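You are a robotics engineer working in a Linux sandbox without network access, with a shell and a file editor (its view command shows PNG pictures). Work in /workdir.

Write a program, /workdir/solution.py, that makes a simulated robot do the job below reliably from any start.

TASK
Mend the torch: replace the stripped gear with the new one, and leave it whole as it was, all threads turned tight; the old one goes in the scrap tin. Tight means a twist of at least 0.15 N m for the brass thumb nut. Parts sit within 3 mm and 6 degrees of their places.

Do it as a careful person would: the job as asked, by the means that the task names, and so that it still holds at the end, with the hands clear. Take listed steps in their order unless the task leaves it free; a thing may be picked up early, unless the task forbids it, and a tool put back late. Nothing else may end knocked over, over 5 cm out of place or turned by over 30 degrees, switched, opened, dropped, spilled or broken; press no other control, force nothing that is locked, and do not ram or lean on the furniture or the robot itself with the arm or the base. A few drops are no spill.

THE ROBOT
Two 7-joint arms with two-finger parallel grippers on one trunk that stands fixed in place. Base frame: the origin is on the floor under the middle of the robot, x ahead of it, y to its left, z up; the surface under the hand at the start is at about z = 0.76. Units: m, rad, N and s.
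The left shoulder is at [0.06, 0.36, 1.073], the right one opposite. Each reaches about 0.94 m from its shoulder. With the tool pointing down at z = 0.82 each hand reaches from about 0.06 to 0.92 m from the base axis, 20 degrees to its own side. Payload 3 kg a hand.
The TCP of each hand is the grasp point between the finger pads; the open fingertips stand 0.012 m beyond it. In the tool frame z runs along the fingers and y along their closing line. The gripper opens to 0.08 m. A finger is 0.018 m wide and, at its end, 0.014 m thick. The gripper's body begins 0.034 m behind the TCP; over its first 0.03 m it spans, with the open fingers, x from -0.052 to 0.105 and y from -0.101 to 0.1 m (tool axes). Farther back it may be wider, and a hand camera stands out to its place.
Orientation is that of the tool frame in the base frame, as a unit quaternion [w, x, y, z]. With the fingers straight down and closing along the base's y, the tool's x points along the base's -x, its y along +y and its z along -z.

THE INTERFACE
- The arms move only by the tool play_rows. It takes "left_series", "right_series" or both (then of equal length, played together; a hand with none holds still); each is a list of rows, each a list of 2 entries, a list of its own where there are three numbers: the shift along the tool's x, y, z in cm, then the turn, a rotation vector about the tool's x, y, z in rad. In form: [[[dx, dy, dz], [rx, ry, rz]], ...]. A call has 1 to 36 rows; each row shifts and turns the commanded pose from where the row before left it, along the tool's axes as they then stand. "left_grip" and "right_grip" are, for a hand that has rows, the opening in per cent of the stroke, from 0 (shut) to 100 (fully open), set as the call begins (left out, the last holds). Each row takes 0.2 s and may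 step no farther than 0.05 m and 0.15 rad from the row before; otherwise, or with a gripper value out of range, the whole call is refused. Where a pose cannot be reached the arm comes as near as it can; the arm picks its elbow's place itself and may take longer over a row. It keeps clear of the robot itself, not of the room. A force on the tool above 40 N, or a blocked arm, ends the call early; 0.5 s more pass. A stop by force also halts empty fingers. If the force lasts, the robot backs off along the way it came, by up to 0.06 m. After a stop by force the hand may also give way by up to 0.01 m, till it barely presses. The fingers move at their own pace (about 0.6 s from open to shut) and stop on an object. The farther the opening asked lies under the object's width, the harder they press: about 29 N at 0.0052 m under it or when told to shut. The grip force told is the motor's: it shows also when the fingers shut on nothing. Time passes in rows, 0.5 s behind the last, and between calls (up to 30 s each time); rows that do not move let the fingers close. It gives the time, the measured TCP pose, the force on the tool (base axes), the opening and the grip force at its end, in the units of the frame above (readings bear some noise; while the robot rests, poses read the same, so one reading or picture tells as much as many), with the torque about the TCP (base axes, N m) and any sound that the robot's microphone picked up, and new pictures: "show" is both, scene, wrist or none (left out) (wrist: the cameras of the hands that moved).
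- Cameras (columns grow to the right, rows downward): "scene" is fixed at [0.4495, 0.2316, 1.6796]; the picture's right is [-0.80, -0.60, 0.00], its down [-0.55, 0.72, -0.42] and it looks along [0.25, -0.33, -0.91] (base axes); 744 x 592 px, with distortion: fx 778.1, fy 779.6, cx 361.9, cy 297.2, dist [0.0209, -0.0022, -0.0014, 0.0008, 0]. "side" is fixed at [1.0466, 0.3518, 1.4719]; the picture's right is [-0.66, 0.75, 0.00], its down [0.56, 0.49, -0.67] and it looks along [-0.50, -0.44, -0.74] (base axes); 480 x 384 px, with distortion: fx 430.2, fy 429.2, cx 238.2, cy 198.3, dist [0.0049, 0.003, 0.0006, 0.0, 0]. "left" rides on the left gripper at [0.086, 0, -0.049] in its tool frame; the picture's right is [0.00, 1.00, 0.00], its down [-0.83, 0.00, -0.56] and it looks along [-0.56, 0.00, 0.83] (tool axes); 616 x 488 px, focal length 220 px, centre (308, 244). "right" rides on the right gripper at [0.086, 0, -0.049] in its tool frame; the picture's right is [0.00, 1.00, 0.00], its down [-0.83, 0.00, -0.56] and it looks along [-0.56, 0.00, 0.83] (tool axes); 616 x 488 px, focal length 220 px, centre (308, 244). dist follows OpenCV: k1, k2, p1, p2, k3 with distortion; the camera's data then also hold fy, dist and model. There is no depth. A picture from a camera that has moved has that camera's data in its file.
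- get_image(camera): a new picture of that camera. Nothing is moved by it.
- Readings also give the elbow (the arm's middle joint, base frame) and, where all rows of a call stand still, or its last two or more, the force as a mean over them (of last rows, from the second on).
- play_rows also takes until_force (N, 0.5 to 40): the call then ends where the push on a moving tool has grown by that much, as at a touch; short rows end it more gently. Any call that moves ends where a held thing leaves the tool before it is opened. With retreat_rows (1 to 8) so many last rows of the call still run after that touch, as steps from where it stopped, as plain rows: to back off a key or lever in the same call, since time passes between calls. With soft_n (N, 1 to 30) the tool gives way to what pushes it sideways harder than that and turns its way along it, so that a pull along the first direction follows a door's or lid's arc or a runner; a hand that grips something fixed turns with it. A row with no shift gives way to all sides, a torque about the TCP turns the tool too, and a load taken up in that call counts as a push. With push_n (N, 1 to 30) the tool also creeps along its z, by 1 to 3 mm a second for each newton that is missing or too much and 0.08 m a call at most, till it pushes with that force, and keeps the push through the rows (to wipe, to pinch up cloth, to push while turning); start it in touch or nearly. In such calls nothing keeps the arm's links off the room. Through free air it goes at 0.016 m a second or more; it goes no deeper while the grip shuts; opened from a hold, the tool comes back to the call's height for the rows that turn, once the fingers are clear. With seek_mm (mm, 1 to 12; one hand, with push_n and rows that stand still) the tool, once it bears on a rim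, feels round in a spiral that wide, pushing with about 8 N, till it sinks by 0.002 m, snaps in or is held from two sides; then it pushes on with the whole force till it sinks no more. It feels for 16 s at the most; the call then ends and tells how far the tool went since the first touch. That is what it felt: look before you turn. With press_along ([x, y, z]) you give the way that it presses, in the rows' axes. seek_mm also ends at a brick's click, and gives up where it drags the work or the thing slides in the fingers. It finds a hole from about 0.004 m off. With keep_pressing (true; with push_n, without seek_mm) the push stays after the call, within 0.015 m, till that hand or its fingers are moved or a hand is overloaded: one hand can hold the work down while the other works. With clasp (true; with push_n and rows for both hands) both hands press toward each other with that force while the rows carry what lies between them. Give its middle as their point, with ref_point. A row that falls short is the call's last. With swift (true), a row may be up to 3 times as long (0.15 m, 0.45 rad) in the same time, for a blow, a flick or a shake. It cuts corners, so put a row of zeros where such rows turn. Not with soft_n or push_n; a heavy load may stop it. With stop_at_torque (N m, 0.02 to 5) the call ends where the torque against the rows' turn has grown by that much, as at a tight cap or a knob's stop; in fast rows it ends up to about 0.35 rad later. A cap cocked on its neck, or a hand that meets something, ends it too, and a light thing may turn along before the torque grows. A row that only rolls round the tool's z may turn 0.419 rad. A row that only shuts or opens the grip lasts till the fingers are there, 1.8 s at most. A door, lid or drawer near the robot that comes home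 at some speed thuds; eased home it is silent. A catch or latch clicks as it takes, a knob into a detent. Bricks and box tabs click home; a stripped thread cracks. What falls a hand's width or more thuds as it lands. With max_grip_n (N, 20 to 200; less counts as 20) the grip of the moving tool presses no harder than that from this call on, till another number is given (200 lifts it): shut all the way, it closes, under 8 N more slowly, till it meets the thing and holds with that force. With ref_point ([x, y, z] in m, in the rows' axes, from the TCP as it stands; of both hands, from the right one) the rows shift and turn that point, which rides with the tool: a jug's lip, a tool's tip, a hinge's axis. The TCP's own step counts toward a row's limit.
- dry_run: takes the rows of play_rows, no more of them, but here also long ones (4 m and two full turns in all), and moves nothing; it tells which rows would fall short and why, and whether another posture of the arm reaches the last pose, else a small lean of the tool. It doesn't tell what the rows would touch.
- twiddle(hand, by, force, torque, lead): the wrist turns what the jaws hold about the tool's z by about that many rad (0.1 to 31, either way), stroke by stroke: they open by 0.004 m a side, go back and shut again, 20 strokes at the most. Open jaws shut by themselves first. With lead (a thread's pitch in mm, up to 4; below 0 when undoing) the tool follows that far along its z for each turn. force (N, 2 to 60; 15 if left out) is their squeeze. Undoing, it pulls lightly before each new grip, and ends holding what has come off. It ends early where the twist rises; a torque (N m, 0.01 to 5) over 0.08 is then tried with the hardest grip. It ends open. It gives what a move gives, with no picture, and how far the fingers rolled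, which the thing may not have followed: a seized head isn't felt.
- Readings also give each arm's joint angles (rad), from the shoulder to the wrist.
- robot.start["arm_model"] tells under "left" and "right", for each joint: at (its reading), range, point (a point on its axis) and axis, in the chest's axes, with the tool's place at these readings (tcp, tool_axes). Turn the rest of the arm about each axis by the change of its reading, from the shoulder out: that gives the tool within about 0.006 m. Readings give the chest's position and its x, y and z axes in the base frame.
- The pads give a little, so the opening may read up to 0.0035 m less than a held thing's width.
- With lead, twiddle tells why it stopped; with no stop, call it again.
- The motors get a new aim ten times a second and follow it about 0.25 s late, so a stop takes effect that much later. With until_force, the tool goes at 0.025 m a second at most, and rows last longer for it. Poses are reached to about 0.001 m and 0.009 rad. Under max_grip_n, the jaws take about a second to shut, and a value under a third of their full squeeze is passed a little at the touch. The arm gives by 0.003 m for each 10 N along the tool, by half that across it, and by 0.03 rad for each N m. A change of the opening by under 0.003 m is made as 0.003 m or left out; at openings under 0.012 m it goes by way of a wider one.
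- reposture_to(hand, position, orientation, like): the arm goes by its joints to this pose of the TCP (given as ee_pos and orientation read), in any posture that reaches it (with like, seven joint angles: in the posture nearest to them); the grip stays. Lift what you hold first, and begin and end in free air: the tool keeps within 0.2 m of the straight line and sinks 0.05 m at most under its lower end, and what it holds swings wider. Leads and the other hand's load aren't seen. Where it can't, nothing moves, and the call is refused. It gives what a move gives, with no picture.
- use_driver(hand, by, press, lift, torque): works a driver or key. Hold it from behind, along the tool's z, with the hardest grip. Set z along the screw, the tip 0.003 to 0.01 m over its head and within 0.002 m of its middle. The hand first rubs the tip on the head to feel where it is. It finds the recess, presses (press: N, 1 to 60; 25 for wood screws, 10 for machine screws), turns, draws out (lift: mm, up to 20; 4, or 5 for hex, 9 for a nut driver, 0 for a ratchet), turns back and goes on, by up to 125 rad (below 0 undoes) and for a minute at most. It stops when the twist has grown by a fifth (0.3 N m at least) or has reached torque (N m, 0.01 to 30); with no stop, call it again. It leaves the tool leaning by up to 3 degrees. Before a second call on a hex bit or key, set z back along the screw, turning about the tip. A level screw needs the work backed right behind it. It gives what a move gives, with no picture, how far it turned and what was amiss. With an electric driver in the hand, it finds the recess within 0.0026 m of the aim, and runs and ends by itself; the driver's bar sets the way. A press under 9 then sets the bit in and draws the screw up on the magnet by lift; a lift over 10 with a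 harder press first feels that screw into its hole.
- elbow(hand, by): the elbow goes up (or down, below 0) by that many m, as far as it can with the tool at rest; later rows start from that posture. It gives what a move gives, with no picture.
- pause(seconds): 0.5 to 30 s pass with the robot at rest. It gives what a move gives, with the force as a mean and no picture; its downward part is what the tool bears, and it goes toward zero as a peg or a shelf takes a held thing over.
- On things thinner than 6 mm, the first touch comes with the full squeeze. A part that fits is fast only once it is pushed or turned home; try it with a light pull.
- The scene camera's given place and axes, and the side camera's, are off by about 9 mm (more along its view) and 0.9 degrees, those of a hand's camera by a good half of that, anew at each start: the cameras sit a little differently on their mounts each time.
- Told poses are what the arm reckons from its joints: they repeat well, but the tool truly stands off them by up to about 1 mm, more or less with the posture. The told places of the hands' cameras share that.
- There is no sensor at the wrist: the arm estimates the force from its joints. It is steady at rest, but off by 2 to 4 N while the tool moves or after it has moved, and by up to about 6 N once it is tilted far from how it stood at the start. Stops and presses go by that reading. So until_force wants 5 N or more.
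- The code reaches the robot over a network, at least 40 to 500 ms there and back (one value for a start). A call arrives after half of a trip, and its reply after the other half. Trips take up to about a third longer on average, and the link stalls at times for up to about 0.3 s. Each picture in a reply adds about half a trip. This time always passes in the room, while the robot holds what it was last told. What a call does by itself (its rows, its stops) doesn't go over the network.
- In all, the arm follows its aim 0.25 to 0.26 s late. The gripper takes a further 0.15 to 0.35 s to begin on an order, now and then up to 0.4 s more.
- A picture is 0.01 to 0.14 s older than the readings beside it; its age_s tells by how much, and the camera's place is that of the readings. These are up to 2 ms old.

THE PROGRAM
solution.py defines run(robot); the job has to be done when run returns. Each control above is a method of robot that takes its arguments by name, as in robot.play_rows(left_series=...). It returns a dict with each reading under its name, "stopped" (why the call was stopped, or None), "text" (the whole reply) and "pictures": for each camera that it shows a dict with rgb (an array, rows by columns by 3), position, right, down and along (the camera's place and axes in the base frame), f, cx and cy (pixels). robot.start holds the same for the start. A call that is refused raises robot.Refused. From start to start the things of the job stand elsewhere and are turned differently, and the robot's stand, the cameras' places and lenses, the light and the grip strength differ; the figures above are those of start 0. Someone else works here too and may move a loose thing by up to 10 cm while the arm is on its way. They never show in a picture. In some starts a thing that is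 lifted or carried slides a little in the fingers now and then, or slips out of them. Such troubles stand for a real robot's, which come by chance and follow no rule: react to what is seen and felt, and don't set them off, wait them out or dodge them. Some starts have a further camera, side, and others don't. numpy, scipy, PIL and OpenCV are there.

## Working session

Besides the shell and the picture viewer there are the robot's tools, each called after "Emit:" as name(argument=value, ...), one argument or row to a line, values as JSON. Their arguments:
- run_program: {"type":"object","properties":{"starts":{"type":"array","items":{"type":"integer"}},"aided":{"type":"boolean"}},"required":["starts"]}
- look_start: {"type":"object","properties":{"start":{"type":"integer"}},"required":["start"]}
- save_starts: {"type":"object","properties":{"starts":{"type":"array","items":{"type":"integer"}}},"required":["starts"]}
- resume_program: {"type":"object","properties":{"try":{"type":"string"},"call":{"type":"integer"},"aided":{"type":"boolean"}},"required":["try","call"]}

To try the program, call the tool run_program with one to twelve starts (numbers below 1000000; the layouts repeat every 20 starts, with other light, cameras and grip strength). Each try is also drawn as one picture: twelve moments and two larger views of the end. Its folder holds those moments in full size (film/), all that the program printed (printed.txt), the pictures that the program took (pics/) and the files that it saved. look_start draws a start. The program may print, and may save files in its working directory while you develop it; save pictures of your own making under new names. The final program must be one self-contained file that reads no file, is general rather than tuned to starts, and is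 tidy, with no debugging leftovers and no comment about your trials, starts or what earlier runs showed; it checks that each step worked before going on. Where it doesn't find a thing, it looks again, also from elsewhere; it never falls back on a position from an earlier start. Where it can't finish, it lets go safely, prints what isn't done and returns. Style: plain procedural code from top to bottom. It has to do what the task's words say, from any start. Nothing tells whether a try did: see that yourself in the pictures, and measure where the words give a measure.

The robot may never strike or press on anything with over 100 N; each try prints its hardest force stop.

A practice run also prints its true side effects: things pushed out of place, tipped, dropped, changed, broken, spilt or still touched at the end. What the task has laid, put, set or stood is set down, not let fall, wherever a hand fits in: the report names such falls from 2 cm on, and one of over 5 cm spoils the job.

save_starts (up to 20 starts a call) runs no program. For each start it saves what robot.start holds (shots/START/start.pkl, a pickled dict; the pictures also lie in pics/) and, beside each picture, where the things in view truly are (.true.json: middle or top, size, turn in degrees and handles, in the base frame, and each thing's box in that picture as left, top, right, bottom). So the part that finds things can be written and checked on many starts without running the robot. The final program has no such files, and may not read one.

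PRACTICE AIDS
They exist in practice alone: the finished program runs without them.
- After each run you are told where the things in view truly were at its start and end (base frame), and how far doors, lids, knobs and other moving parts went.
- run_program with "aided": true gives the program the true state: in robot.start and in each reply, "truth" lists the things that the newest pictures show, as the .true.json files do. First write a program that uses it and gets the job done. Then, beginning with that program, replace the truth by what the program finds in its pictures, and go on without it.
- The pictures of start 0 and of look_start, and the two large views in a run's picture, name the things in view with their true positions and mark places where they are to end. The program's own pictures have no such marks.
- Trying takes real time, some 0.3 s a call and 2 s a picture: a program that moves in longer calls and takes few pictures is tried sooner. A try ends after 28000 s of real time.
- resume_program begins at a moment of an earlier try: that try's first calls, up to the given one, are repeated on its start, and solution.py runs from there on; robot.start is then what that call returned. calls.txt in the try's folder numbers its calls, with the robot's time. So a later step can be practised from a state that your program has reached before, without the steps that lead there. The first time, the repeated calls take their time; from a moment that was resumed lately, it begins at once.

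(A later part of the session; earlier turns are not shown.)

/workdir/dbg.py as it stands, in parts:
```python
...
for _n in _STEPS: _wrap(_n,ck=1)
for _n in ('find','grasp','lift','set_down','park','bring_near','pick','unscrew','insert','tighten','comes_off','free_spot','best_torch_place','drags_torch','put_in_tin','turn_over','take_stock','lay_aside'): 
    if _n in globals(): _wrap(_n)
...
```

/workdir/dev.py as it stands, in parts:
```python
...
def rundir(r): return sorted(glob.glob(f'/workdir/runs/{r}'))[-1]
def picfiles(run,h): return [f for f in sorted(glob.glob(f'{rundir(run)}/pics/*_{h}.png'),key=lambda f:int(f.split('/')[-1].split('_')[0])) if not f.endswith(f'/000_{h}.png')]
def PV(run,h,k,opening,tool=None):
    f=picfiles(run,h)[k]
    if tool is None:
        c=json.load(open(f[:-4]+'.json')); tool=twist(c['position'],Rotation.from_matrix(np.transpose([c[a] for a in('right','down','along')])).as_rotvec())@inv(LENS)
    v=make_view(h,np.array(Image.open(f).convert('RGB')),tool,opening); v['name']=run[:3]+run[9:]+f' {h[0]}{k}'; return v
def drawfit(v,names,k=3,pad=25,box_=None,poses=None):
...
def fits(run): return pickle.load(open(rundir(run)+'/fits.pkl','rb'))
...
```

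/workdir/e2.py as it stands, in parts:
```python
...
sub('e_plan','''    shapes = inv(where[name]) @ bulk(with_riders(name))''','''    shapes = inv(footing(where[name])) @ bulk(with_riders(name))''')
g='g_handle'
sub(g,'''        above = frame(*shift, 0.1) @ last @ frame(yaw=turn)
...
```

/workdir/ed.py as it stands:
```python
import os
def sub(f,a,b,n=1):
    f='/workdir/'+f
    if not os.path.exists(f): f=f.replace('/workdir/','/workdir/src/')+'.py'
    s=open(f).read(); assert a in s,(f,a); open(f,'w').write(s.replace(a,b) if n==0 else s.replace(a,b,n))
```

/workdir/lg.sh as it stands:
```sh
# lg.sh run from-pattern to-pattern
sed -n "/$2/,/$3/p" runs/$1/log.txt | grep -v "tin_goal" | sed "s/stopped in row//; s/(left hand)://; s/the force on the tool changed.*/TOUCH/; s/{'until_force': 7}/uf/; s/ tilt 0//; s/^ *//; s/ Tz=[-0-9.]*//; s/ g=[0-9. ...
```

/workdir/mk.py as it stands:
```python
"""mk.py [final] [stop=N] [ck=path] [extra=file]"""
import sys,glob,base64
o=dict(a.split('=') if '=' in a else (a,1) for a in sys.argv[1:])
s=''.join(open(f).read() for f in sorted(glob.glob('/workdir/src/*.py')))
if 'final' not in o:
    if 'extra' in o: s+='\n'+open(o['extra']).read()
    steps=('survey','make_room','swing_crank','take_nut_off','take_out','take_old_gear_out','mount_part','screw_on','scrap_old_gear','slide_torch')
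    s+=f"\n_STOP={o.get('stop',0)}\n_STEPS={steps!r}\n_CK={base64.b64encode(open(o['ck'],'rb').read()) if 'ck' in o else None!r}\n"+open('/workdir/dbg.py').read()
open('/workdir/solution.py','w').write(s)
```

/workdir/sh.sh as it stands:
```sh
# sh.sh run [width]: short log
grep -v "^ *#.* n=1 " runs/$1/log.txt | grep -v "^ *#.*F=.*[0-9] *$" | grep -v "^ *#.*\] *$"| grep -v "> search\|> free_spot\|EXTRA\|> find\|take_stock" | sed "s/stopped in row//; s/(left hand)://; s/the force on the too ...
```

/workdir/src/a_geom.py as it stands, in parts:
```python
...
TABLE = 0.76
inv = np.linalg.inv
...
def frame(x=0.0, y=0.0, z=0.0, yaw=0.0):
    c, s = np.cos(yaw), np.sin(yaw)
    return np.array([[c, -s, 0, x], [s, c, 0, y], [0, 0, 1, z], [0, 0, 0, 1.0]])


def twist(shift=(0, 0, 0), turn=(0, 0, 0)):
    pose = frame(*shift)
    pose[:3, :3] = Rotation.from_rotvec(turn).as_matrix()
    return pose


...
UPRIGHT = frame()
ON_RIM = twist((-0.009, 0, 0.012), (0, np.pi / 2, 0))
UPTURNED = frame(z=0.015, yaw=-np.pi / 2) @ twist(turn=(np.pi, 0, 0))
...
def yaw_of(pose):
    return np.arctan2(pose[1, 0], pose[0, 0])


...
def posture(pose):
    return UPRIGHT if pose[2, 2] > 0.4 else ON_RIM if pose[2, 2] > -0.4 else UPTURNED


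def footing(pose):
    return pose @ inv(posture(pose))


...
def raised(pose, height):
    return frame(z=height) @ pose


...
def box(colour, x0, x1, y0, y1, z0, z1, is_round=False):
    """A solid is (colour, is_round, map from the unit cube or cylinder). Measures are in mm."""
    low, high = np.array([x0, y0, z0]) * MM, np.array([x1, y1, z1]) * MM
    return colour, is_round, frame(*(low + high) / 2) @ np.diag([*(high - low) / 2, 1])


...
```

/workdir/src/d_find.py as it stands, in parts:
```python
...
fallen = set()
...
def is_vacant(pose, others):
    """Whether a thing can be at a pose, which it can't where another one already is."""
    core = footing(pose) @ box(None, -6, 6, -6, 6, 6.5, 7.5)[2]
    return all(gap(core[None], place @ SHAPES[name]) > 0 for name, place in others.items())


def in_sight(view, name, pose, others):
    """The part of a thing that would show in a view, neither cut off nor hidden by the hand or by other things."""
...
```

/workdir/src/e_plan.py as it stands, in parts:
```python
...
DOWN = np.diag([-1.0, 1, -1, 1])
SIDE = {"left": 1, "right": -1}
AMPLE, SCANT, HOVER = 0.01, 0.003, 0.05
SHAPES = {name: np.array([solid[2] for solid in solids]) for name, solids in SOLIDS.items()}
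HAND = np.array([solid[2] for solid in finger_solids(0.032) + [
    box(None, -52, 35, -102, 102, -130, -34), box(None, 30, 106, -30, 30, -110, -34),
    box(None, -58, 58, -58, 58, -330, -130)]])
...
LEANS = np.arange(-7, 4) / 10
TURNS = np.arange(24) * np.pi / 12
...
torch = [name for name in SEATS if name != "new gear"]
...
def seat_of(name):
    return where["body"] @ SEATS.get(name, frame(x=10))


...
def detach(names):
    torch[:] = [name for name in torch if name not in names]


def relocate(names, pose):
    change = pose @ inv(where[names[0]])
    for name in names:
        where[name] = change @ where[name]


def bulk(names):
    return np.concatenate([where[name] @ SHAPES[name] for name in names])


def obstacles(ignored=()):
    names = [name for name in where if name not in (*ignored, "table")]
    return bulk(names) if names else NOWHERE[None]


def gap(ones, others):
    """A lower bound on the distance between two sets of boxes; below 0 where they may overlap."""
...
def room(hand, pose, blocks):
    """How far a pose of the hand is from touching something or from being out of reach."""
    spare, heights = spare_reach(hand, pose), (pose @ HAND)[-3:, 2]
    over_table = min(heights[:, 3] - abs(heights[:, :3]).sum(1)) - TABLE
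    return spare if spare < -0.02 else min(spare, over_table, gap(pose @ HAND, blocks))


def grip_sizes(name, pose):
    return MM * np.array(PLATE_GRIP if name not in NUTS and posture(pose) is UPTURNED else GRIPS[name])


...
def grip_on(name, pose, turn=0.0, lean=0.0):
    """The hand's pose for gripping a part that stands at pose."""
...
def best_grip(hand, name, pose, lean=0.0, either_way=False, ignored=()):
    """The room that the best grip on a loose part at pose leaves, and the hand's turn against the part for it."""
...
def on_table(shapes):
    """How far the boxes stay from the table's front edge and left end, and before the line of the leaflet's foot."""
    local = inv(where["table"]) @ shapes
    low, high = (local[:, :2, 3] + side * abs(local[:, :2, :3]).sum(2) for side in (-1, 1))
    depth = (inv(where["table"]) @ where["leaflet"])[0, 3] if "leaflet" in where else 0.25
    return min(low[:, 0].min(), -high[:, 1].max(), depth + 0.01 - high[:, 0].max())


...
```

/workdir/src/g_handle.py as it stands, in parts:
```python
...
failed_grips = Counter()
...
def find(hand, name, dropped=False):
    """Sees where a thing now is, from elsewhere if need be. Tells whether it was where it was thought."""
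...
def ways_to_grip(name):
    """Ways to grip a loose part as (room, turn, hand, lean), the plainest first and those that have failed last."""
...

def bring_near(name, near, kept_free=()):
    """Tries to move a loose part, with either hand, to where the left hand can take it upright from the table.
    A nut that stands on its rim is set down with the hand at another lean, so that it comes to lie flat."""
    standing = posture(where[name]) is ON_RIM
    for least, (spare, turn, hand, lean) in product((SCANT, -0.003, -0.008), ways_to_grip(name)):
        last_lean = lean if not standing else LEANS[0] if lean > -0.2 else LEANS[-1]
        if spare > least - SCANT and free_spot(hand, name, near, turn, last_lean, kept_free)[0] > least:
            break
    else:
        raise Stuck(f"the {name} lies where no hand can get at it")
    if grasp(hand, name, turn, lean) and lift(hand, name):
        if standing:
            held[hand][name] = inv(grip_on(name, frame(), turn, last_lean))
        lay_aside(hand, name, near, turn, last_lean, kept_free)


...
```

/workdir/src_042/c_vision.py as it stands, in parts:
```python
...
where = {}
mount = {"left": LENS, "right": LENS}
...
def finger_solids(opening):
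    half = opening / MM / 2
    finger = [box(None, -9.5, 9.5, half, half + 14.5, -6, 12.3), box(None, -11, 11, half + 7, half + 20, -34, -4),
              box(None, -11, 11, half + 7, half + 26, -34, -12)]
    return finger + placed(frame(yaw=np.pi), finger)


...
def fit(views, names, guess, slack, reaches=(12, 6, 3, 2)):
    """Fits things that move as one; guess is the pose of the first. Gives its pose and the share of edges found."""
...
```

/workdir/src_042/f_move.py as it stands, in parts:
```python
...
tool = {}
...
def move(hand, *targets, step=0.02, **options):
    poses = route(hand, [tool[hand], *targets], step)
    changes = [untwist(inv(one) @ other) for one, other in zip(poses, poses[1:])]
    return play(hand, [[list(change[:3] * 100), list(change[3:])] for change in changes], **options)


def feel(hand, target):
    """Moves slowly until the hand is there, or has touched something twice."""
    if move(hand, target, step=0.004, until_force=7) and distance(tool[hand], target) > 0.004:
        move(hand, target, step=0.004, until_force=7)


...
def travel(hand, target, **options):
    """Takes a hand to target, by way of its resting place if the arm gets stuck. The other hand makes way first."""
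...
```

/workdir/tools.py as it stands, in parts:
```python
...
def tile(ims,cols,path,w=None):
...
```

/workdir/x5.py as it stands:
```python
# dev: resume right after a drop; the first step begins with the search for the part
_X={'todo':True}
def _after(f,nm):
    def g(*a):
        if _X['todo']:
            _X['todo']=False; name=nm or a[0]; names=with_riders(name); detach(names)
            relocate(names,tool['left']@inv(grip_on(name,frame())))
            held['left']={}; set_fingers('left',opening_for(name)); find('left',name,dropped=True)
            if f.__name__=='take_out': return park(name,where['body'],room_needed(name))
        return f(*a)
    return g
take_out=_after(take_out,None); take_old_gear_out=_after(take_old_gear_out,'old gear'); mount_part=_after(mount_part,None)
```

Emit:
resume_program(
  try="042_start118",
  call=261,
  aided=true,
)

```text
start 118: the program ran to its end; ended at 785 s after 109 calls; force stops 0; side effects: none; picture: runs/045_start118/film.png
truly, at the start (base frame, m): torch body middle [0.756, 0.085, 0.792], turned -114.0 degrees; new gear middle [0.755, -0.131, 0.769], turned -90.0 degrees; torch cover middle [0.745, 0.06, 0.798], turned -114.0 degrees; brass thumb nut middle [0.77, 0.115, 0.818], turned -114.0 degrees; brass thumb nut middle [0.713, -0.012, 0.818], turned -114.0 degrees; torch crank middle [0.728, 0.022, 0.842], turned -114.0 degrees; scrap top [0.846, -0.28, 0.764], turned 162.0 degrees; scrap tin middle [0.846, -0.28, 0.771], turned 162.0 degrees; dial middle [0.97, 0.32, 0.808], turned to 0.0 degrees (shut 0.0, open 355.0); kitchen timer middle [0.97, 0.32, 0.777], turned -110.0 degrees
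truly, at the end (base frame, m): torch body middle [0.757, 0.079, 0.792], turned -104.0 degrees; small white gear middle [0.759, 0.089, 0.781], turned -104.0 degrees; new gear middle [0.684, -0.089, 0.769], turned -88.0 degrees; blue gear bridge middle [0.707, 0.176, 0.768], turned 54.0 degrees; torch cover middle [0.759, 0.253, 0.786], turned 180.0 degrees; brass thumb nut middle [0.773, 0.352, 0.767], turned 85.0 degrees; brass thumb nut middle [0.682, 0.173, 0.767], turned 61.0 degrees; torch crank middle [0.735, 0.237, 0.826], turned -82.0 degrees; stripped gear middle [0.752, 0.062, 0.781], turned -104.0 degrees; scrap top [0.846, -0.28, 0.764], turned 162.0 degrees
truly, parts that move: dial turns from 0 (shut) to 355 (open) degrees: 0 at the start, 0 to 0 on the way, 0 at the end
Stopped: the bridge could not be picked up. Not done: open the torch, change the gear, close the torch, scrap the old gear, put the torch back.
```

```bash
cd /workdir && bash sh.sh 045_start118 | head -50
```

```text
> take_out bridge
< search_fallen [(706.4 174.0 772.6 y-126.2), 0.9106] 24s
< find False 24s
> park bridge (749.6 51.9 759.6 y-104.2) [arr, arr, arr]
> pick bridge
> bring_near bridge (706.4 174.0 772.6 y-126.2)
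< free_spot [0.0076, (698.2 351.8 760.0 y60.0)] 1s
> grasp left bridge 0.0000 -0.5000
fit@256 bridge q=0.82 (705.9 174.8 772.9 y-126.6) err [-1.1 -1.2 15.9] 179.4 tilt 173
< find True 1s
fit@262 cover q=0.80 (758.1 251.6 759.7 y179.7) err [-0.9 -1.4 -0.3] -0.3
fit@262 bridge q=0.79 (706.0 175.0 773.1 y-126.3) err [-1. -1. 16.1] 179.7 tilt 173
< grasp False 18s
> bring_near bridge (705.9 174.8 772.9 y-126.6)
< free_spot [0.0076, (698.2 351.8 760.0 y60.0)] 1s
> grasp left bridge 0.0000 -0.6000
fit@264 bridge q=0.78 (706.1 175.2 772.9 y-126.4) err [-0.9 -0.8 15.9] 179.6 tilt 173
< find True 1s
fit@270 cover q=0.85 (758.2 251.3 759.8 y179.8) err [-0.8 -1.7 -0.2] -0.2
fit@270 bridge q=0.79 (706.1 174.8 773.4 y-126.3) err [-0.9 -1.2 16.4] 179.7 tilt 173
fit@270 head nut q=1.00 (772.3 351.9 758.2 y29.8) err [-0.7 -0.1 -1.8] 
< grasp False 8s
> bring_near bridge (706.1 175.2 772.9 y-126.4)
< free_spot [0.0027, (683.0 71.8 760.0 y180.0)] 1s
< free_spot [0.0076, (698.2 351.8 760.0 y60.0)] 1s
> grasp left bridge 0.0000 -0.4000
fit@272 bridge q=0.81 (706.0 174.9 773.0 y-126.1) err [-1. -1.1 16. ] 179.9 tilt 173
< find True 1s
fit@278 cover q=0.79 (758.2 251.4 759.7 y179.7) err [-0.8 -1.6 -0.3] -0.3
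fit@278 bridge q=0.87 (706.0 175.0 773.2 y-126.2) err [-1. -1. 16.2] 179.8 tilt 173
< grasp False 9s
> bring_near bridge (706.0 174.9 773.0 y-126.1)
< free_spot [0.0027, (683.0 71.8 760.0 y180.0)] 1s
< free_spot [0.0027, (683.0 71.8 760.0 y180.0)] 1s
> grasp right bridge 0.0000 -0.5000
fit@283 bridge q=0.66 (706.3 176.2 772.9 y-126.3) err [-0.7 0.2 15.9] 179.7 tilt 173
< find True 1s
fit@289 cover q=0.75 (758.6 252.9 759.7 y179.8) err [-0.4 -0.1 -0.3] -0.2
fit@289 bridge q=0.67 (706.5 176.0 772.9 y-126.3) err [-0.5 0. 15.9] 179.7 tilt 173
fit@289 head nut q=0.92 (772.4 353.4 758.2 y29.8) err [-0.6 1.4 -1.8] 
< grasp False 17s
> bring_near bridge (706.3 176.2 772.9 y-126.3)
< free_spot [0.0076, (698.2 351.8 760.0 y60.0)] 1s
> grasp left bridge 0.0000 -0.3000
fit@294 bridge q=0.78 (706.0 175.0 773.1 y-126.2) err [-1. -1. 16.1] 179.8 tilt 173
< find True 1s
fit@300 cover q=0.76 (758.2 251.6 759.6 y179.7) err [-0.8 -1.4 -0.4] -0.3
fit@300 bridge q=0.84 (706.0 175.1 773.1 y-126.2) err [-1. -0.9 16.1] 179.8 tilt 173
< grasp False 16s
> bring_near bridge (706.0 175.0 773.1 y-126.2)
```

```bash
cd /workdir && cat > t29.py <<'E'
from dev import *
import dev
def pp(p): return f"{p[:3,3]*1e3} axis {p[:3,2]} tilt {np.degrees(np.arccos(p[2,2])):.0f}"
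def setup(run,name,op):
    F=fits(run)[0]; where.clear(); where.update(F['where']); mount.update(F['mount']); fallen.add(name)
    n=len(picfiles(run,'left')); import re
    L=open(rundir(run)+'/log.txt').read()
    return F
if __name__=='__main__':
    run='044_start103'; F=setup(run,'new gear',.024)
    fs=picfiles(run,'left'); print(len(fs),[f.split('/')[-1] for f in fs[-10:]])
    V=[PV(run,'left',k,o) for k,o in zip(range(len(fs)-6,len(fs)),(.024,.024,.052,.052,.052,.052))]
    print(pp(where['new gear']),[o for o in F['views'][0]['truth'] if o['name']=='new gear'])
    ims=[drawfit(v,['new gear'],4,35) for v in V]
    Image.fromarray(tile(ims,3)).save('v/a.png')
E
python3 t29.py; grep -n "def tile" -A8 tools.py
```

```text
6 ['440_left.png', '442_left.png', '445_left.png', '451_left.png', '453_left.png', '459_left.png']
[693.78  40.16 774.91] axis [-0.41 -0.36 -0.84] tilt 147 [{'name': 'new gear', 'centre': [0.691, 0.038, 0.771], 'size': [0.036, 0.036, 0.018], 'yaw': 105.0, 'tilt': 137, 'foot_top_z': [0.748, 0.793]}]
41:def tile(ims,cols,path,w=None):
42-    if w: ims=[cv2.resize(i,(w,int(i.shape[0]*w/i.shape[1])),interpolation=cv2.INTER_AREA if i.shape[1]>w else cv2.INTER_CUBIC) for i in ims]
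43-    H=max(i.shape[0] for i in ims); W=max(i.shape[1] for i in ims)
44-    rows=(len(ims)+cols-1)//cols
45-    o=np.zeros((rows*H,cols*W,3),np.uint8)
46-    for k,i in enumerate(ims):
47-        if i.ndim==2: i=np.dstack([i]*3)
48-        o[k//cols*H:k//cols*H+i.shape[0],k%cols*W:k%cols*W+i.shape[1]]=i
49-    Image.fromarray(o).save(path)Traceback (most recent call last):
  File "/workdir/t29.py", line 15, in <module>
    Image.fromarray(tile(ims,3)).save('v/a.png')
                    ~~~~^^^^^^^
TypeError: tile() missing 1 required positional argument: 'path'
```

```bash
cd /workdir && sed -i "s|Image.fromarray(tile(ims,3)).save('v/a.png')|tile(ims,3,'v/a.png',520)|" t29.py && python3 t29.py >/dev/null
```

```text
(no output)
```

View /workdir/v/a.png

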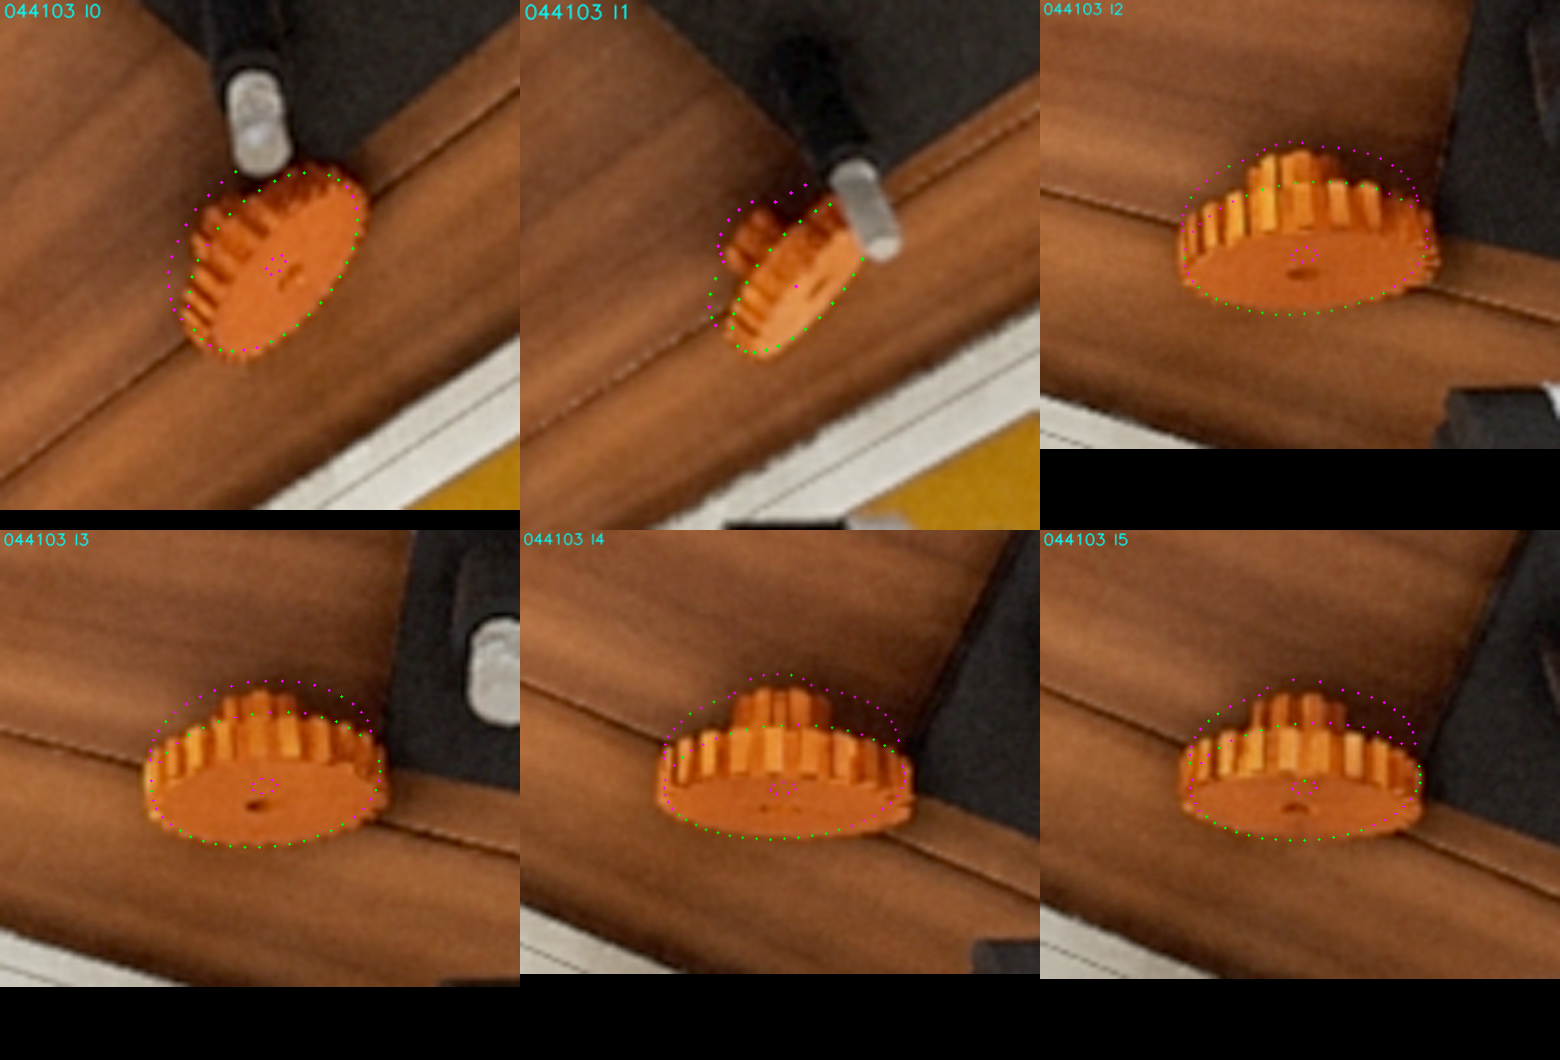

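```bash
cd /workdir && cat > t30.py <<'E'
from t29 import *
run='045_start118'; F=setup(run,'bridge',.019)
V=[PV(run,'left',k,.019) for k in (0,1)]
others={t:p for t,p in where.items() if t!='bridge'}
g=where['bridge']@frame(z=-.0126,yaw=np.pi/2)@UPTURNED
p,s=fit(V,['bridge'],g,[.03,.03,.02,.3,.3,.5],(24,16,10,6,3,2)); print(pp(p),s,[in_sight(v,'bridge',p,others) for v in V],is_vacant(p,others))
core=footing(p)@box(None,-6,6,-6,6,6.5,7.5)[2]
print({n:round(gap(core[None],q@SHAPES[n]),4) for n,q in others.items()})
# 117
c=pickle.load(open('runs/042_start117/ck7.pkl','rb')); where.clear(); where.update(c['where']); torch[:]=c['torch']; detach(['bridge'])
where['bridge']=frame(.6087,.2746,.76,np.radians(-32.2))
for n,p in where.items(): print(n,p[:3,3]*1e3,np.degrees(yaw_of(p)).round())
print((inv(where['body'])@where['bridge'])[:3,3]*1e3)
for w in ways_to_grip('bridge')[:3]:
    print(w); G=grip_on('bridge',where['bridge'],w[1],w[3]); print({n:[round(1e3*gap((G@HAND)[k:k+1],bulk([n]))) for k in range(9)] for n in where if gap(G@HAND,bulk([n]))<.003})
E
python3 t30.py
```

```text
[706.64 173.89 775.34] axis [-0.11  0.05 -0.99] tilt 173 0.85 [np.float64(0.78125), np.float64(0.953125)] False
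{'body': np.float64(0.0313), 'old gear': np.float64(0.0714), 'cover': np.float64(0.0327), 'crank': np.float64(0.054), 'head nut': np.float64(0.16), 'tail nut': np.float64(-0.0012), 'table': np.float64(0.0061), 'leaflet': np.float64(0.16), 'tin': np.float64(0.3406), 'new gear': np.float64(0.2347)}
body [575.65 148.39 759.81] -67.0
old gear [571.85 157.26 771.69] -67.0
bridge [608.7 274.6 760. ] -32.0
cover [ 607.84 -213.51  759.48] -90.0
crank [ 607.82 -240.01  759.65] 5.0
head nut [578.14 -33.01 760.  ] 60.0
tail nut [608.94 408.15 759.58] 0.0
table [534.14 497.71 760.  ] -0.0
leaflet [672.79 211.12 764.65] -2.0
tin [ 737.38 -189.16  760.16] 74.0
new gear [639.23 -72.1  760.41] 0.0
[-103.63   79.25    0.92]
(np.float64(-0.012998792558467134), np.float64(0.0), 'left', np.float64(0.1))
{'body': [55, 59, 59, 13, 8, 4, -8, -13, 83], 'leaflet': [42, 44, 44, 65, 73, 76, -9, 91, 43]}
(np.float64(-0.01493080379308356), np.float64(0.0), 'left', np.float64(0.0))
{'body': [55, 62, 62, 13, 10, 7, -7, -5, 89], 'leaflet': [41, 42, 42, 64, 71, 73, -15, 88, 30]}
(np.float64(-0.014108340035393251), np.float64(0.0), 'left', np.float64(0.2))
{'body': [55, 57, 57, 12, 5, 0, -11, -14, 78], 'leaflet': [42, 46, 47, 65, 75, 78, -3, 93, 57]}
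```

```bash
cd /workdir && python3 - <<'E'
from ed import sub
sub('d_find','box(None, -6, 6, -6, 6, 6.5, 7.5)','box(None, -3, 3, -3, 3, 6.5, 7.5)')
sub('e_plan','''HAND = np.array([solid[2] for solid in finger_solids(0.032) + [
    box(None, -52, 35, -102, 102, -130, -34), box(None, 30, 106, -30, 30, -110, -34),
    box(None, -58, 58, -58, 58, -330, -130)]])
''','''PALM = [box(None, -52, 35, -102, 102, -130, -34), box(None, 30, 106, -30, 30, -110, -34),
        box(None, -58, 58, -58, 58, -330, -130)]
HAND, WIDE_HAND = (np.array([solid[2] for solid in finger_solids(opening) + PALM]) for opening in (0.032, 0.052))
''')
sub('e_plan','''def room(hand, pose, blocks):''','''def room(hand, pose, blocks, shape=HAND):''')
sub('e_plan','''gap(pose @ HAND, blocks))

''','''gap(pose @ shape, blocks))

''')
sub('e_plan','''TURNS[::12] if either_way else TURNS[:1]
''','''TURNS[::12] if either_way else TURNS[:1]
    shape = WIDE_HAND if grip_sizes(name, pose)[2] > 0.04 else HAND
''')
sub('e_plan','''min(room(hand, grip, blocks), room(hand, raised(grip, HOVER), blocks), 2 * AMPLE)''','''min(room(hand, grip, blocks, shape), room(hand, raised(grip, HOVER), blocks), 2 * AMPLE)''')
E
cat > t31.py <<'E'
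"""how often does a small part that lands / is put at a random vacant spot lie where no hand gets at it"""
from dev import *
rng=np.random.default_rng(int(sys.argv[1])); res={}
runs=sorted(glob.glob('runs/03[59]_*/ck8.pkl'))[int(sys.argv[1])::2]
for f in runs:
    c=pickle.load(open(f,'rb'))
    for name in ('bridge','new gear','head nut'):
      for kind in ('drop','moved'):
        for k in range(5):
            where.clear(); where.update(c['where']); torch[:]=c['torch']
            for _ in range(100):
                if kind=='drop':
                    a=seat_of(name); u=rng.random(); p=(a[:2,3]*u+(1-u)*where[name][:2,3])+rng.normal(0,.04,2)
                else:
                    t=rng.random()*6.28; p=where[name][:2,3]+rng.uniform(.04,.1)*np.array([np.cos(t),np.sin(t)])
                P=frame(*p,TABLE,rng.random()*6.28); sh=P@SHAPES[name]
                if on_table(sh)>0 and gap(sh,obstacles([name]))>(-.003 if kind=='drop' else .005): break
            where[name]=P
            res.setdefault((name,kind),[]).append(max(w[0] for w in ways_to_grip(name)))
for k,v in res.items(): v=np.array(v); print(k,len(v),'<0: %.2f  <-5: %.2f  <-11: %.2f'%((v<0).mean(),(v<-.005).mean(),(v<-.011).mean()))
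E
export OMP_NUM_THREADS=1; time (python3 t31.py 0 & python3 t31.py 1; wait)
```

```text
('bridge', 'drop') 55 <0: 0.67  <-5: 0.42  <-11: 0.18
('bridge', 'moved') 55 <0: 0.31  <-5: 0.24  <-11: 0.13
('new gear', 'drop') 55 <0: 0.07  <-5: 0.02  <-11: 0.00
('new gear', 'moved') 55 <0: 0.07  <-5: 0.02  <-11: 0.00
('head nut', 'drop') 55 <0: 0.44  <-5: 0.38  <-11: 0.24
('head nut', 'moved') 55 <0: 0.11  <-5: 0.09  <-11: 0.00
('bridge', 'drop') 55 <0: 0.69  <-5: 0.40  <-11: 0.11
('bridge', 'moved') 55 <0: 0.07  <-5: 0.00  <-11: 0.00
('new gear', 'drop') 55 <0: 0.02  <-5: 0.00  <-11: 0.00
('new gear', 'moved') 55 <0: 0.02  <-5: 0.02  <-11: 0.00
('head nut', 'drop') 55 <0: 0.33  <-5: 0.25  <-11: 0.07
('head nut', 'moved') 55 <0: 0.07  <-5: 0.04  <-11: 0.02
real	0m58.627s
user	1m56.199s
sys	0m0.084s
```

```bash
cd /workdir && python3 - <<'E'
s=open('t31.py').read()
s=s.replace("""            res.setdefault((name,kind),[]).append(max(w[0] for w in ways_to_grip(name)))""","""            g=max(w[0] for w in ways_to_grip(name)); d=g
            if g<-.003:
                bl=obstacles([name]); top={'bridge':.015,'new gear':.018}.get(name,.014)
                d=max(room(h,frame(*p,TABLE+top+.006*abs(l),t)@twist(turn=(0,-l,0))@frame(z=.012)@DOWN,bl,SHUT) for h in SIDE for l in LEANS for t in TURNS)
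            res.setdefault((name,kind),[]).append((g,d))""")
s=s.replace("rng=np","SHUT=np.array([s[2] for s in finger_solids(0)+PALM])\nrng=np")
s=s.replace("for k,v in res.items(): v=np.array(v); print(k,len(v),'<0: %.2f  <-5: %.2f  <-11: %.2f'%((v<0).mean(),(v<-.005).mean(),(v<-.011).mean()))","for k,v in res.items(): v=np.array(v); print(k,len(v),'<-3:',(v<-.003).mean(0),'<-6',(v<-.006).mean(0),'<-11',(v<-.011).mean(0))")
s=s.replace("('bridge','new gear','head nut')","('bridge','head nut')")
open('t32.py','w').write(s)
E
export OMP_NUM_THREADS=1; time (python3 t32.py 0 & python3 t32.py 1; wait)
```

```text
('bridge', 'drop') 55 <-3: [0.36 0.  ] <-6 [0.18 0.  ] <-11 [0.07 0.  ]
('bridge', 'moved') 55 <-3: [0.11 0.  ] <-6 [0.09 0.  ] <-11 [0.02 0.  ]
('head nut', 'drop') 55 <-3: [0.25 0.13] <-6 [0.16 0.09] <-11 [0.07 0.02]
('head nut', 'moved') 55 <-3: [0.09 0.04] <-6 [0.05 0.02] <-11 [0. 0.]
('bridge', 'drop') 55 <-3: [0.51 0.02] <-6 [0.38 0.  ] <-11 [0.2 0. ]
('bridge', 'moved') 55 <-3: [0.22 0.  ] <-6 [0.18 0.  ] <-11 [0.09 0.  ]
('head nut', 'drop') 55 <-3: [0.31 0.2 ] <-6 [0.27 0.11] <-11 [0.16 0.07]
('head nut', 'moved') 55 <-3: [0.07 0.05] <-6 [0.05 0.05] <-11 [0.04 0.02]
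real	0m36.969s
user	1m12.778s
sys	0m0.120s
```

```bash
cd /workdir && python3 - <<'E'
from ed import sub
sub('e_plan','''HAND, WIDE_HAND = (np.array([solid[2] for solid in finger_solids(opening) + PALM]) for opening in (0.032, 0.052))
''','''SHUT_HAND, HAND, WIDE_HAND = (np.array([solid[2] for solid in finger_solids(opening) + PALM])
                              for opening in (0, 0.032, 0.052))
''')
open('src/e_plan.py','a').write('''

def best_touch(name):
    """The best way to set the shut fingertips on top of a loose part, as (room, hand, the hand's pose)."""
    shapes, blocks = bulk([name]), obstacles([name])
    top = (shapes[:, 2, 3] + abs(shapes[:, 2, :3]).sum(1)).max()
    base = frame(*where[name][:2, 3], top + 0.012 - grip_sizes(name, UPRIGHT)[1])
    ways = []
    for hand, lean, turn in product(SIDE, LEANS, TURNS):
        touch = grip_on(name, base, turn, lean)
        spare = min(room(hand, pose, blocks, SHUT_HAND) for pose in (touch, raised(touch, HOVER)))
        ways.append((min(spare, AMPLE) - 0.01 * abs(lean) - 0.001 * (hand == "right"), hand, touch))
    return max(ways, key=lambda way: way[0])


def best_drag(hand, name, touch):
    """The straight shift of a touched part over the table that leaves most room to grip it, and that room."""
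    shapes, blocks = bulk([name]), obstacles([name])

    def spares(shift):
        moved = shift @ shapes
        return np.array([gap(moved, blocks), on_table(moved) - 0.02, room(hand, shift @ touch, blocks, SHUT_HAND)])

    least = np.minimum(spares(UPRIGHT), 0.002) - 0.001
    best = -np.inf, UPRIGHT
    for turn in TURNS:
        for length in np.arange(1, 9) * 0.01:
            shift = frame(length * np.cos(turn), length * np.sin(turn))
            if (spares(shift) < least).any():
                break
            spare = max(best_grip(hand, name, shift @ where[name], lean, True)[0] for lean in LEANS[1::3])
            best = max(best, (min(spare, 0.005) - 0.02 * length, shift), key=lambda way: way[0])
    return best
''')
sub('g_handle','''def bring_near(name, near, kept_free=()):''','''def drag_out(name):
    """Draws a small part out of a tight corner with a fingertip on its top, if that helps. Tells whether it did."""
    cramped = max(way[0] for way in ways_to_grip(name))
    if cramped > -0.003 or name in (*torch, "cover") or posture(where[name]) is ON_RIM:
        return False
    spare, hand, touch = best_touch(name)
    eased, shift = best_drag(hand, name, touch)
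    if min(spare, eased) < max(cramped, -0.011):
        return False
    travel(hand, raised(touch, HOVER), opening=0, max_grip_n=20)
    if find(hand, name):
        touch = best_touch(name)[2]
        move(hand, raised(touch, 0.02), step=0.008)
        feel(hand, raised(touch, -0.015))
        pressed = raised(tool[hand], -0.0025)
        move(hand, pressed, shift @ pressed, raised(shift @ pressed, HOVER), step=0.005)
        relocate([name], shift @ where[name])
        failed_grips.clear()
        find(hand, name)
    return True


def bring_near(name, near, kept_free=()):''')
sub('g_handle','''    standing = posture(where[name]) is ON_RIM
''','''    if drag_out(name):
        return
    standing = posture(where[name]) is ON_RIM
''')
s=open('t31.py').read()
s=s.replace("""            res.setdefault((name,kind),[]).append(max(w[0] for w in ways_to_grip(name)))""","""            g=d=max(w[0] for w in ways_to_grip(name)); n=0; t0=time.time()
            while d<-.003 and n<3:
                sp,h,T=best_touch(name); e,sh=best_drag(h,name,T)
                if min(sp,e)<max(d,-.011): break
                where[name]=sh@where[name]; d=max(w[0] for w in ways_to_grip(name)); n+=1
            res.setdefault((name,kind),[]).append((g,d)); N.append((n,time.time()-t0))""")
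s=s.replace("rng=np","N=[]\nrng=np")
s=s.replace("for k,v in res.items(): v=np.array(v); print(k,len(v),'<0: %.2f  <-5: %.2f  <-11: %.2f'%((v<0).mean(),(v<-.005).mean(),(v<-.011).mean()))","for k,v in res.items(): v=np.array(v); print(k,len(v),'<-3:',(v<-.003).mean(0),'<-6',(v<-.006).mean(0),'<-11',(v<-.011).mean(0))\nN=np.array(N); print(np.bincount(N[:,0].astype(int)),N[:,1].max())")
s=s.replace("('bridge','new gear','head nut')","('bridge','head nut')")
open('t32.py','w').write(s)
E
export OMP_NUM_THREADS=1; time (python3 t32.py 0 & python3 t32.py 1; wait)
```

```text
('bridge', 'drop') 55 <-3: [0.36 0.05] <-6 [0.18 0.05] <-11 [0.07 0.04]
('bridge', 'moved') 55 <-3: [0.11 0.  ] <-6 [0.09 0.  ] <-11 [0.02 0.  ]
('head nut', 'drop') 55 <-3: [0.25 0.09] <-6 [0.16 0.05] <-11 [0.07 0.04]
('head nut', 'moved') 55 <-3: [0.09 0.  ] <-6 [0.05 0.  ] <-11 [0. 0.]
[183  36   1] 5.151744365692139
('bridge', 'drop') 55 <-3: [0.51 0.09] <-6 [0.38 0.07] <-11 [0.2  0.07]
('bridge', 'moved') 55 <-3: [0.22 0.  ] <-6 [0.18 0.  ] <-11 [0.09 0.  ]
('head nut', 'drop') 55 <-3: [0.31 0.15] <-6 [0.27 0.13] <-11 [0.16 0.11]
('head nut', 'moved') 55 <-3: [0.07 0.04] <-6 [0.05 0.04] <-11 [0.04 0.02]
[172  44   4] 4.96526312828064
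real	1m34.960s
user	2m56.399s
sys	0m0.076s
```

```bash
cd /workdir && python3 - <<'E'
from ed import sub
sub('g_handle','''    travel(hand, raised(touch, HOVER), opening=0, max_grip_n=20)
    if find(hand, name):
        touch = best_touch(name)[2]
''','''    start = where[name]
    travel(hand, raised(touch, HOVER), opening=0, max_grip_n=20)
    if find(hand, name):
        touch = frame(*(where[name] - start)[:2, 3]) @ touch
''')
sub('e_plan','np.arange(1, 9) * 0.01','np.arange(1, 9) * 0.015')
sub('dbg.py',"'take_stock','lay_aside')","'take_stock','lay_aside','drag_out','best_touch','best_drag')")
E
d=runs/042_start117; awk '$2>548&&$2<552' $d/calls.txt; python3 mk.py extra=x5.py ck=runs/042_start117/ck7.pkl stop=8
```

```text
252 548.4 s play_rows
253 550.0 s play_rows
254 551.0 s play_rows
```

Emit:
resume_program(
  try="042_start117",
  call=253,
  aided=true,
)

```text
start 117: the program ran to its end; ended at 635 s after 43 calls; force stops 0; side effects: none; picture: runs/046_start117/film.png
truly, at the start (base frame, m): torch body middle [0.601, 0.15, 0.792], turned -87.0 degrees; new gear middle [0.75, -0.086, 0.769], turned -98.0 degrees; torch cover middle [0.602, 0.123, 0.798], turned -87.0 degrees; brass thumb nut middle [0.599, 0.182, 0.818], turned -87.0 degrees; brass thumb nut middle [0.607, 0.044, 0.818], turned -87.0 degrees; torch crank middle [0.605, 0.081, 0.842], turned -87.0 degrees; scrap top [0.733, -0.188, 0.764], turned -105.0 degrees; leaflet middle [0.739, 0.21, 0.905], turned -92.0 degrees; scrap tin middle [0.733, -0.188, 0.771], turned -105.0 degrees; dial middle [0.87, 0.42, 0.808], turned to 0.0 degrees (shut 0.0, open 355.0); kitchen timer middle [0.87, 0.42, 0.777], turned -110.0 degrees
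truly, at the end (base frame, m): torch body middle [0.565, 0.175, 0.792], turned -67.0 degrees; small white gear middle [0.561, 0.184, 0.781], turned -67.0 degrees; new gear middle [0.639, -0.072, 0.769], turned -98.0 degrees; blue gear bridge middle [0.624, 0.349, 0.767], turned 0.0 degrees; torch cover middle [0.609, -0.212, 0.786], turned -90.0 degrees; brass thumb nut middle [0.579, -0.032, 0.767], turned 141.0 degrees; brass thumb nut middle [0.609, 0.409, 0.767], turned 116.0 degrees; torch crank middle [0.623, -0.238, 0.826], turned 6.0 degrees; stripped gear middle [0.572, 0.158, 0.781], turned -67.0 degrees; scrap top [0.733, -0.188, 0.764], turned -105.0 degrees; leaflet middle [0.739, 0.21, 0.905], turned -92.0 degrees; dial middle [0.87, 0.42, 0.808], turned to 0.0 degrees (shut 0.0, open 355.0); kitchen timer middle [0.87, 0.42, 0.777], turned -110.0 degrees; butter dish lid middle [1.01, 0.27, 0.804], turned 100.0 degrees; butter dish middle [1.01, 0.27, 0.768], turned 100.0 degrees
truly, parts that move: dial turns from 0 (shut) to 355 (open) degrees: 0 at the start, 0 to 0 on the way, 0 at the end
```

```bash
cd /workdir && bash lg.sh 046_start117 "> take_out" "> lift" 140 | grep -v EXTRA | head -60
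```

```text
> take_out bridge
#242 [551] l n=1 0.019 (599.9 277.1 853.6 y-26.9) F=[-1.4, -0.5, -1.0] w=0.0189 
> search_fallen left [bridge]
#243 [553] l n=2 (600.1 277.0 884.2 y-26.9) F=[-0.5, -0.4, -1.6] w=0.0189 
#245 [555] l n=4 (529.3 276.8 903.1 y-26.9) F=[-0.7, 0.4, -0.4] w=0.0189 
< search_fallen [(608.9 274.4 760.0 y-32.3), 1.0000] 5s
> park bridge (575.6 148.4 759.8 y-67.3) [arr, arr, arr]
> pick bridge
> bring_near bridge (608.9 274.4 760.0 y-32.3)
> drag_out bridge
> best_touch bridge
< best_touch [0.0080, left, (611.3 274.4 788.0 y180.0 T169)] 0s
> best_drag left bridge (611.3 274.4 788.0 y180.0 T169)
< best_drag [-0.0062, (-19.4 72.4 0.0 y0.0)] 0s
#247 [562] l n=9 0 g20 (610.6 273.4 838.3 y-0.3 T12) F=[-0.5, -0.6, -1.0] w=0.0 
fit@248 bridge q=0.02 (608.7 274.0 775.0 y-120.7 T180) d=[ 0.5 0. 0. 0. 0. -27.8] err [ 0.7 -2. -0. ] -88.7
fit@248 bridge q=0.45 (609.6 258.6 775.1 y-122.3 T180) d=[12.9 -9. -0.1 -0.1 0.1 1. ] err [ 1.6 -17.4 0.1] -90.3
fit@248 bridge q=1.00 (608.8 274.8 759.3 y-32.4) d=[-0.3 0.3 -0.7 0.8 0.9 -2.6] err [ 0.8 -1.2 -0.7] -0.4
fit@248 bridge q=1.00 (608.8 274.8 759.3 y-32.4) d=[-0.3 0.3 -0.7 0.7 0.9 -2.1] err [ 0.8 -1.2 -0.7] -0.4
fit@248 bridge q=0.53 (605.7 276.4 775.0 y-32.5 T180) d=[-3.9 0. 0. 0. 0. 3.6] err [-2.3 0.4 -0. ] -0.5
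fit@248 bridge q=0.78 (607.0 275.7 766.0 y-32.5 T180) d=[-2.3 -0.1 9. -1.5 -3.9 5. ] err [-1.1 -0.3 -9. ] -0.5
fit@248 bridge q=0.04 (610.0 270.4 760.0 y69.2) d=[ -2.8 -3. -0. -0. 0. 200.2] err [ 2. -5.6 -0. ] 101.2
fit@248 bridge q=0.38 (612.7 257.0 760.1 y57.6) d=[-12.7 -12.4 0.1 0.1 -0.1 -2.5] err [ 4.7 -19. 0.1] 89.6
#249 [565] l n=4 (611.2 274.2 807.5 y0.2 T11) F=[-1.6, -0.7, -2.0] w=0.0 
#250 [567] l n=9 uf (611.9 275.2 788.5 y0.2 T11) F=[0.0, 0.3, -0.5] w=0.0 STOP: 7 TOUCH
#251 [568] l n=4 uf (612.3 275.2 788.6 y0.2 T11) F=[-1.0, 0.7, -0.4] w=0.0 STOP: 2 TOUCH
#252 [575] l n=28 (592.0 346.9 837.3 y0.2 T11) F=[-1.2, 0.5, -0.4] w=0.0 q=[ 2.3 -0.7 -2.2 2.1 -0.6 0.9 0.5] 
fit@253 bridge q=0.21 (591.5 350.6 775.0 y-122.1 T180) d=[-3.9 0. -0. 0. -0. -4.8] err [1.5 6.6 0. ] -90.1
fit@253 bridge q=0.47 (602.1 343.9 775.0 y-122.4 T180) d=[ -4. -12.5 -0. 0.1 -0.1 -0.4] err [12.1 -0.1 0. ] -90.4
fit@253 bridge q=1.00 (590.6 342.7 759.6 y-32.3) d=[ 3.4 -3.2 -0.4 0.7 0.8 2.3] err [ 0.6 -1.3 -0.4] -0.3
fit@253 bridge q=1.00 (590.6 342.7 759.6 y-32.2) d=[ 3.4 -3.2 -0.4 0.7 1. 3.1] err [ 0.6 -1.3 -0.4] -0.2
fit@253 bridge q=0.48 (587.6 344.7 773.9 y-32.2 T180) d=[-0.1 3.1 1.1 -0.2 -0.9 -4. ] err [-2.4 0.7 -1.1] -0.2
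fit@253 bridge q=0.99 (589.6 343.0 764.6 y-32.4 T180) d=[ 2.4 3.4 10.4 -2.7 -4.3 0.2] err [ -0.5 -1. -10.4] -0.4
fit@253 bridge q=0.05 (588.4 350.0 760.0 y49.7) d=[ 1.9 2.3 0. -0. -0. -137.6] err [-1.6 6. 0. ] 81.7
fit@253 bridge q=0.14 (589.5 342.0 760.2 y23.2) d=[ -4.4 -2.8 0.2 0. 0. -600.1] err [-0.5 -2. 0.2] 55.2
< drag_out True 15s
> bring_near bridge (590.6 342.7 759.6 y-32.3)
> drag_out bridge
> best_touch bridge
< best_touch [0.0080, left, (592.9 343.4 787.6 y-165.0 T169)] 0s
> best_drag left bridge (592.9 343.4 787.6 y-165.0 T169)
< best_drag [-0.0054, (7.5 13.0 0.0 y0.0)] 0s
#254 [578] l n=4 0 g20 (592.4 343.1 837.3 y14.9 T11) F=[-1.3, -1.5, -1.1] w=0.0 
fit@255 bridge q=0.02 (590.3 342.7 775.0 y-113.2 T180) d=[ 0.2 0.2 -0. 0. -0. -159.1] err [ 0.3 -1.3 0. ] -81.2
fit@255 bridge q=0.47 (602.4 342.2 775.0 y-122.4 T180) d=[ -5.8 -10.3 -0. -0. 0. 2.8] err [12.4 -1.8 0. ] -90.4
fit@255 bridge q=1.00 (590.6 343.0 759.6 y-32.3) d=[-0.1 0.2 -0.4 1.4 1. -0.8] err [ 0.6 -1. -0.4] -0.3
fit@255 bridge q=1.00 (590.6 343.0 759.7 y-32.3) d=[-0.1 0.2 -0.3 1.4 1. -0.9] err [ 0.6 -1. -0.3] -0.3
fit@255 bridge q=0.56 (587.6 343.0 775.0 y-32.3 T180) d=[-2.6 1.3 0. 0.5 0.1 -0.2] err [-2.4 -1. -0. ] -0.3
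fit@255 bridge q=0.80 (589.4 343.1 765.9 y-32.3 T180) d=[-1.1 0.3 9.1 -2.4 -3.3 0.2] err [-0.6 -0.9 -9.1] -0.3
fit@255 bridge q=0.02 (592.9 338.8 760.0 y58.6) d=[-2.1 -4.1 0. 0. -0. 15. ] err [ 2.9 -5.2 0. ] 90.6
fit@255 bridge q=0.37 (594.6 325.1 760.1 y57.8) d=[-12.7 -12.8 0.1 0. -0.3 0.5] err [ 4.6 -18.9 0.1] 89.8
#256 [581] l n=4 (592.4 342.9 808.2 y14.8 T12) F=[-2.0, -0.7, -1.4] w=0.0 
#257 [583] l n=9 uf (593.6 343.6 788.3 y15.1 T11) F=[-1.4, 1.0, 0.9] w=0.0 STOP: 7 TOUCH
#258 [585] l n=4 uf (593.3 343.8 788.3 y15.1 T11) F=[-1.1, 0.6, 0.4] w=0.0 STOP: 2 TOUCH
#259 [588] l n=15 (600.6 356.4 835.5 y15.1 T11) F=[0.2, -0.3, -2.3] w=0.0 q=[ 2.3 -0.7 -2.3 2.1 -0.6 0.9 0.7] 
fit@260 bridge q=0.03 (596.5 353.6 775.0 y-128.9 T180) d=[ 2.9 0. 0. -0. 0. 115.4] err [-1.5 -2.4 -0. ] -96.9
fit@260 bridge q=0.46 (610.4 354.4 775.0 y-122.6 T180) d=[ -5.3 -11.3 -0. -0. 0. 4.6] err [12.4 -1.6 0. ] -90.6
fit@260 bridge q=1.00 (598.7 355.3 759.7 y-32.4) d=[ 0.9 -0.3 -0.3 1.5 1. -1.5] err [ 0.7 -0.7 -0.3] -0.4
fit@260 bridge q=1.00 (598.7 355.2 759.7 y-32.4) d=[ 0.9 -0.3 -0.3 1.6 1.1 -1.1] err [ 0.7 -0.8 -0.3] -0.4
fit@260 bridge q=0.57 (595.8 355.3 775.0 y-32.4 T180) d=[-1.6 1.8 0. 0.4 0. 1.6] err [-2.2 -0.7 -0. ] -0.4
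```

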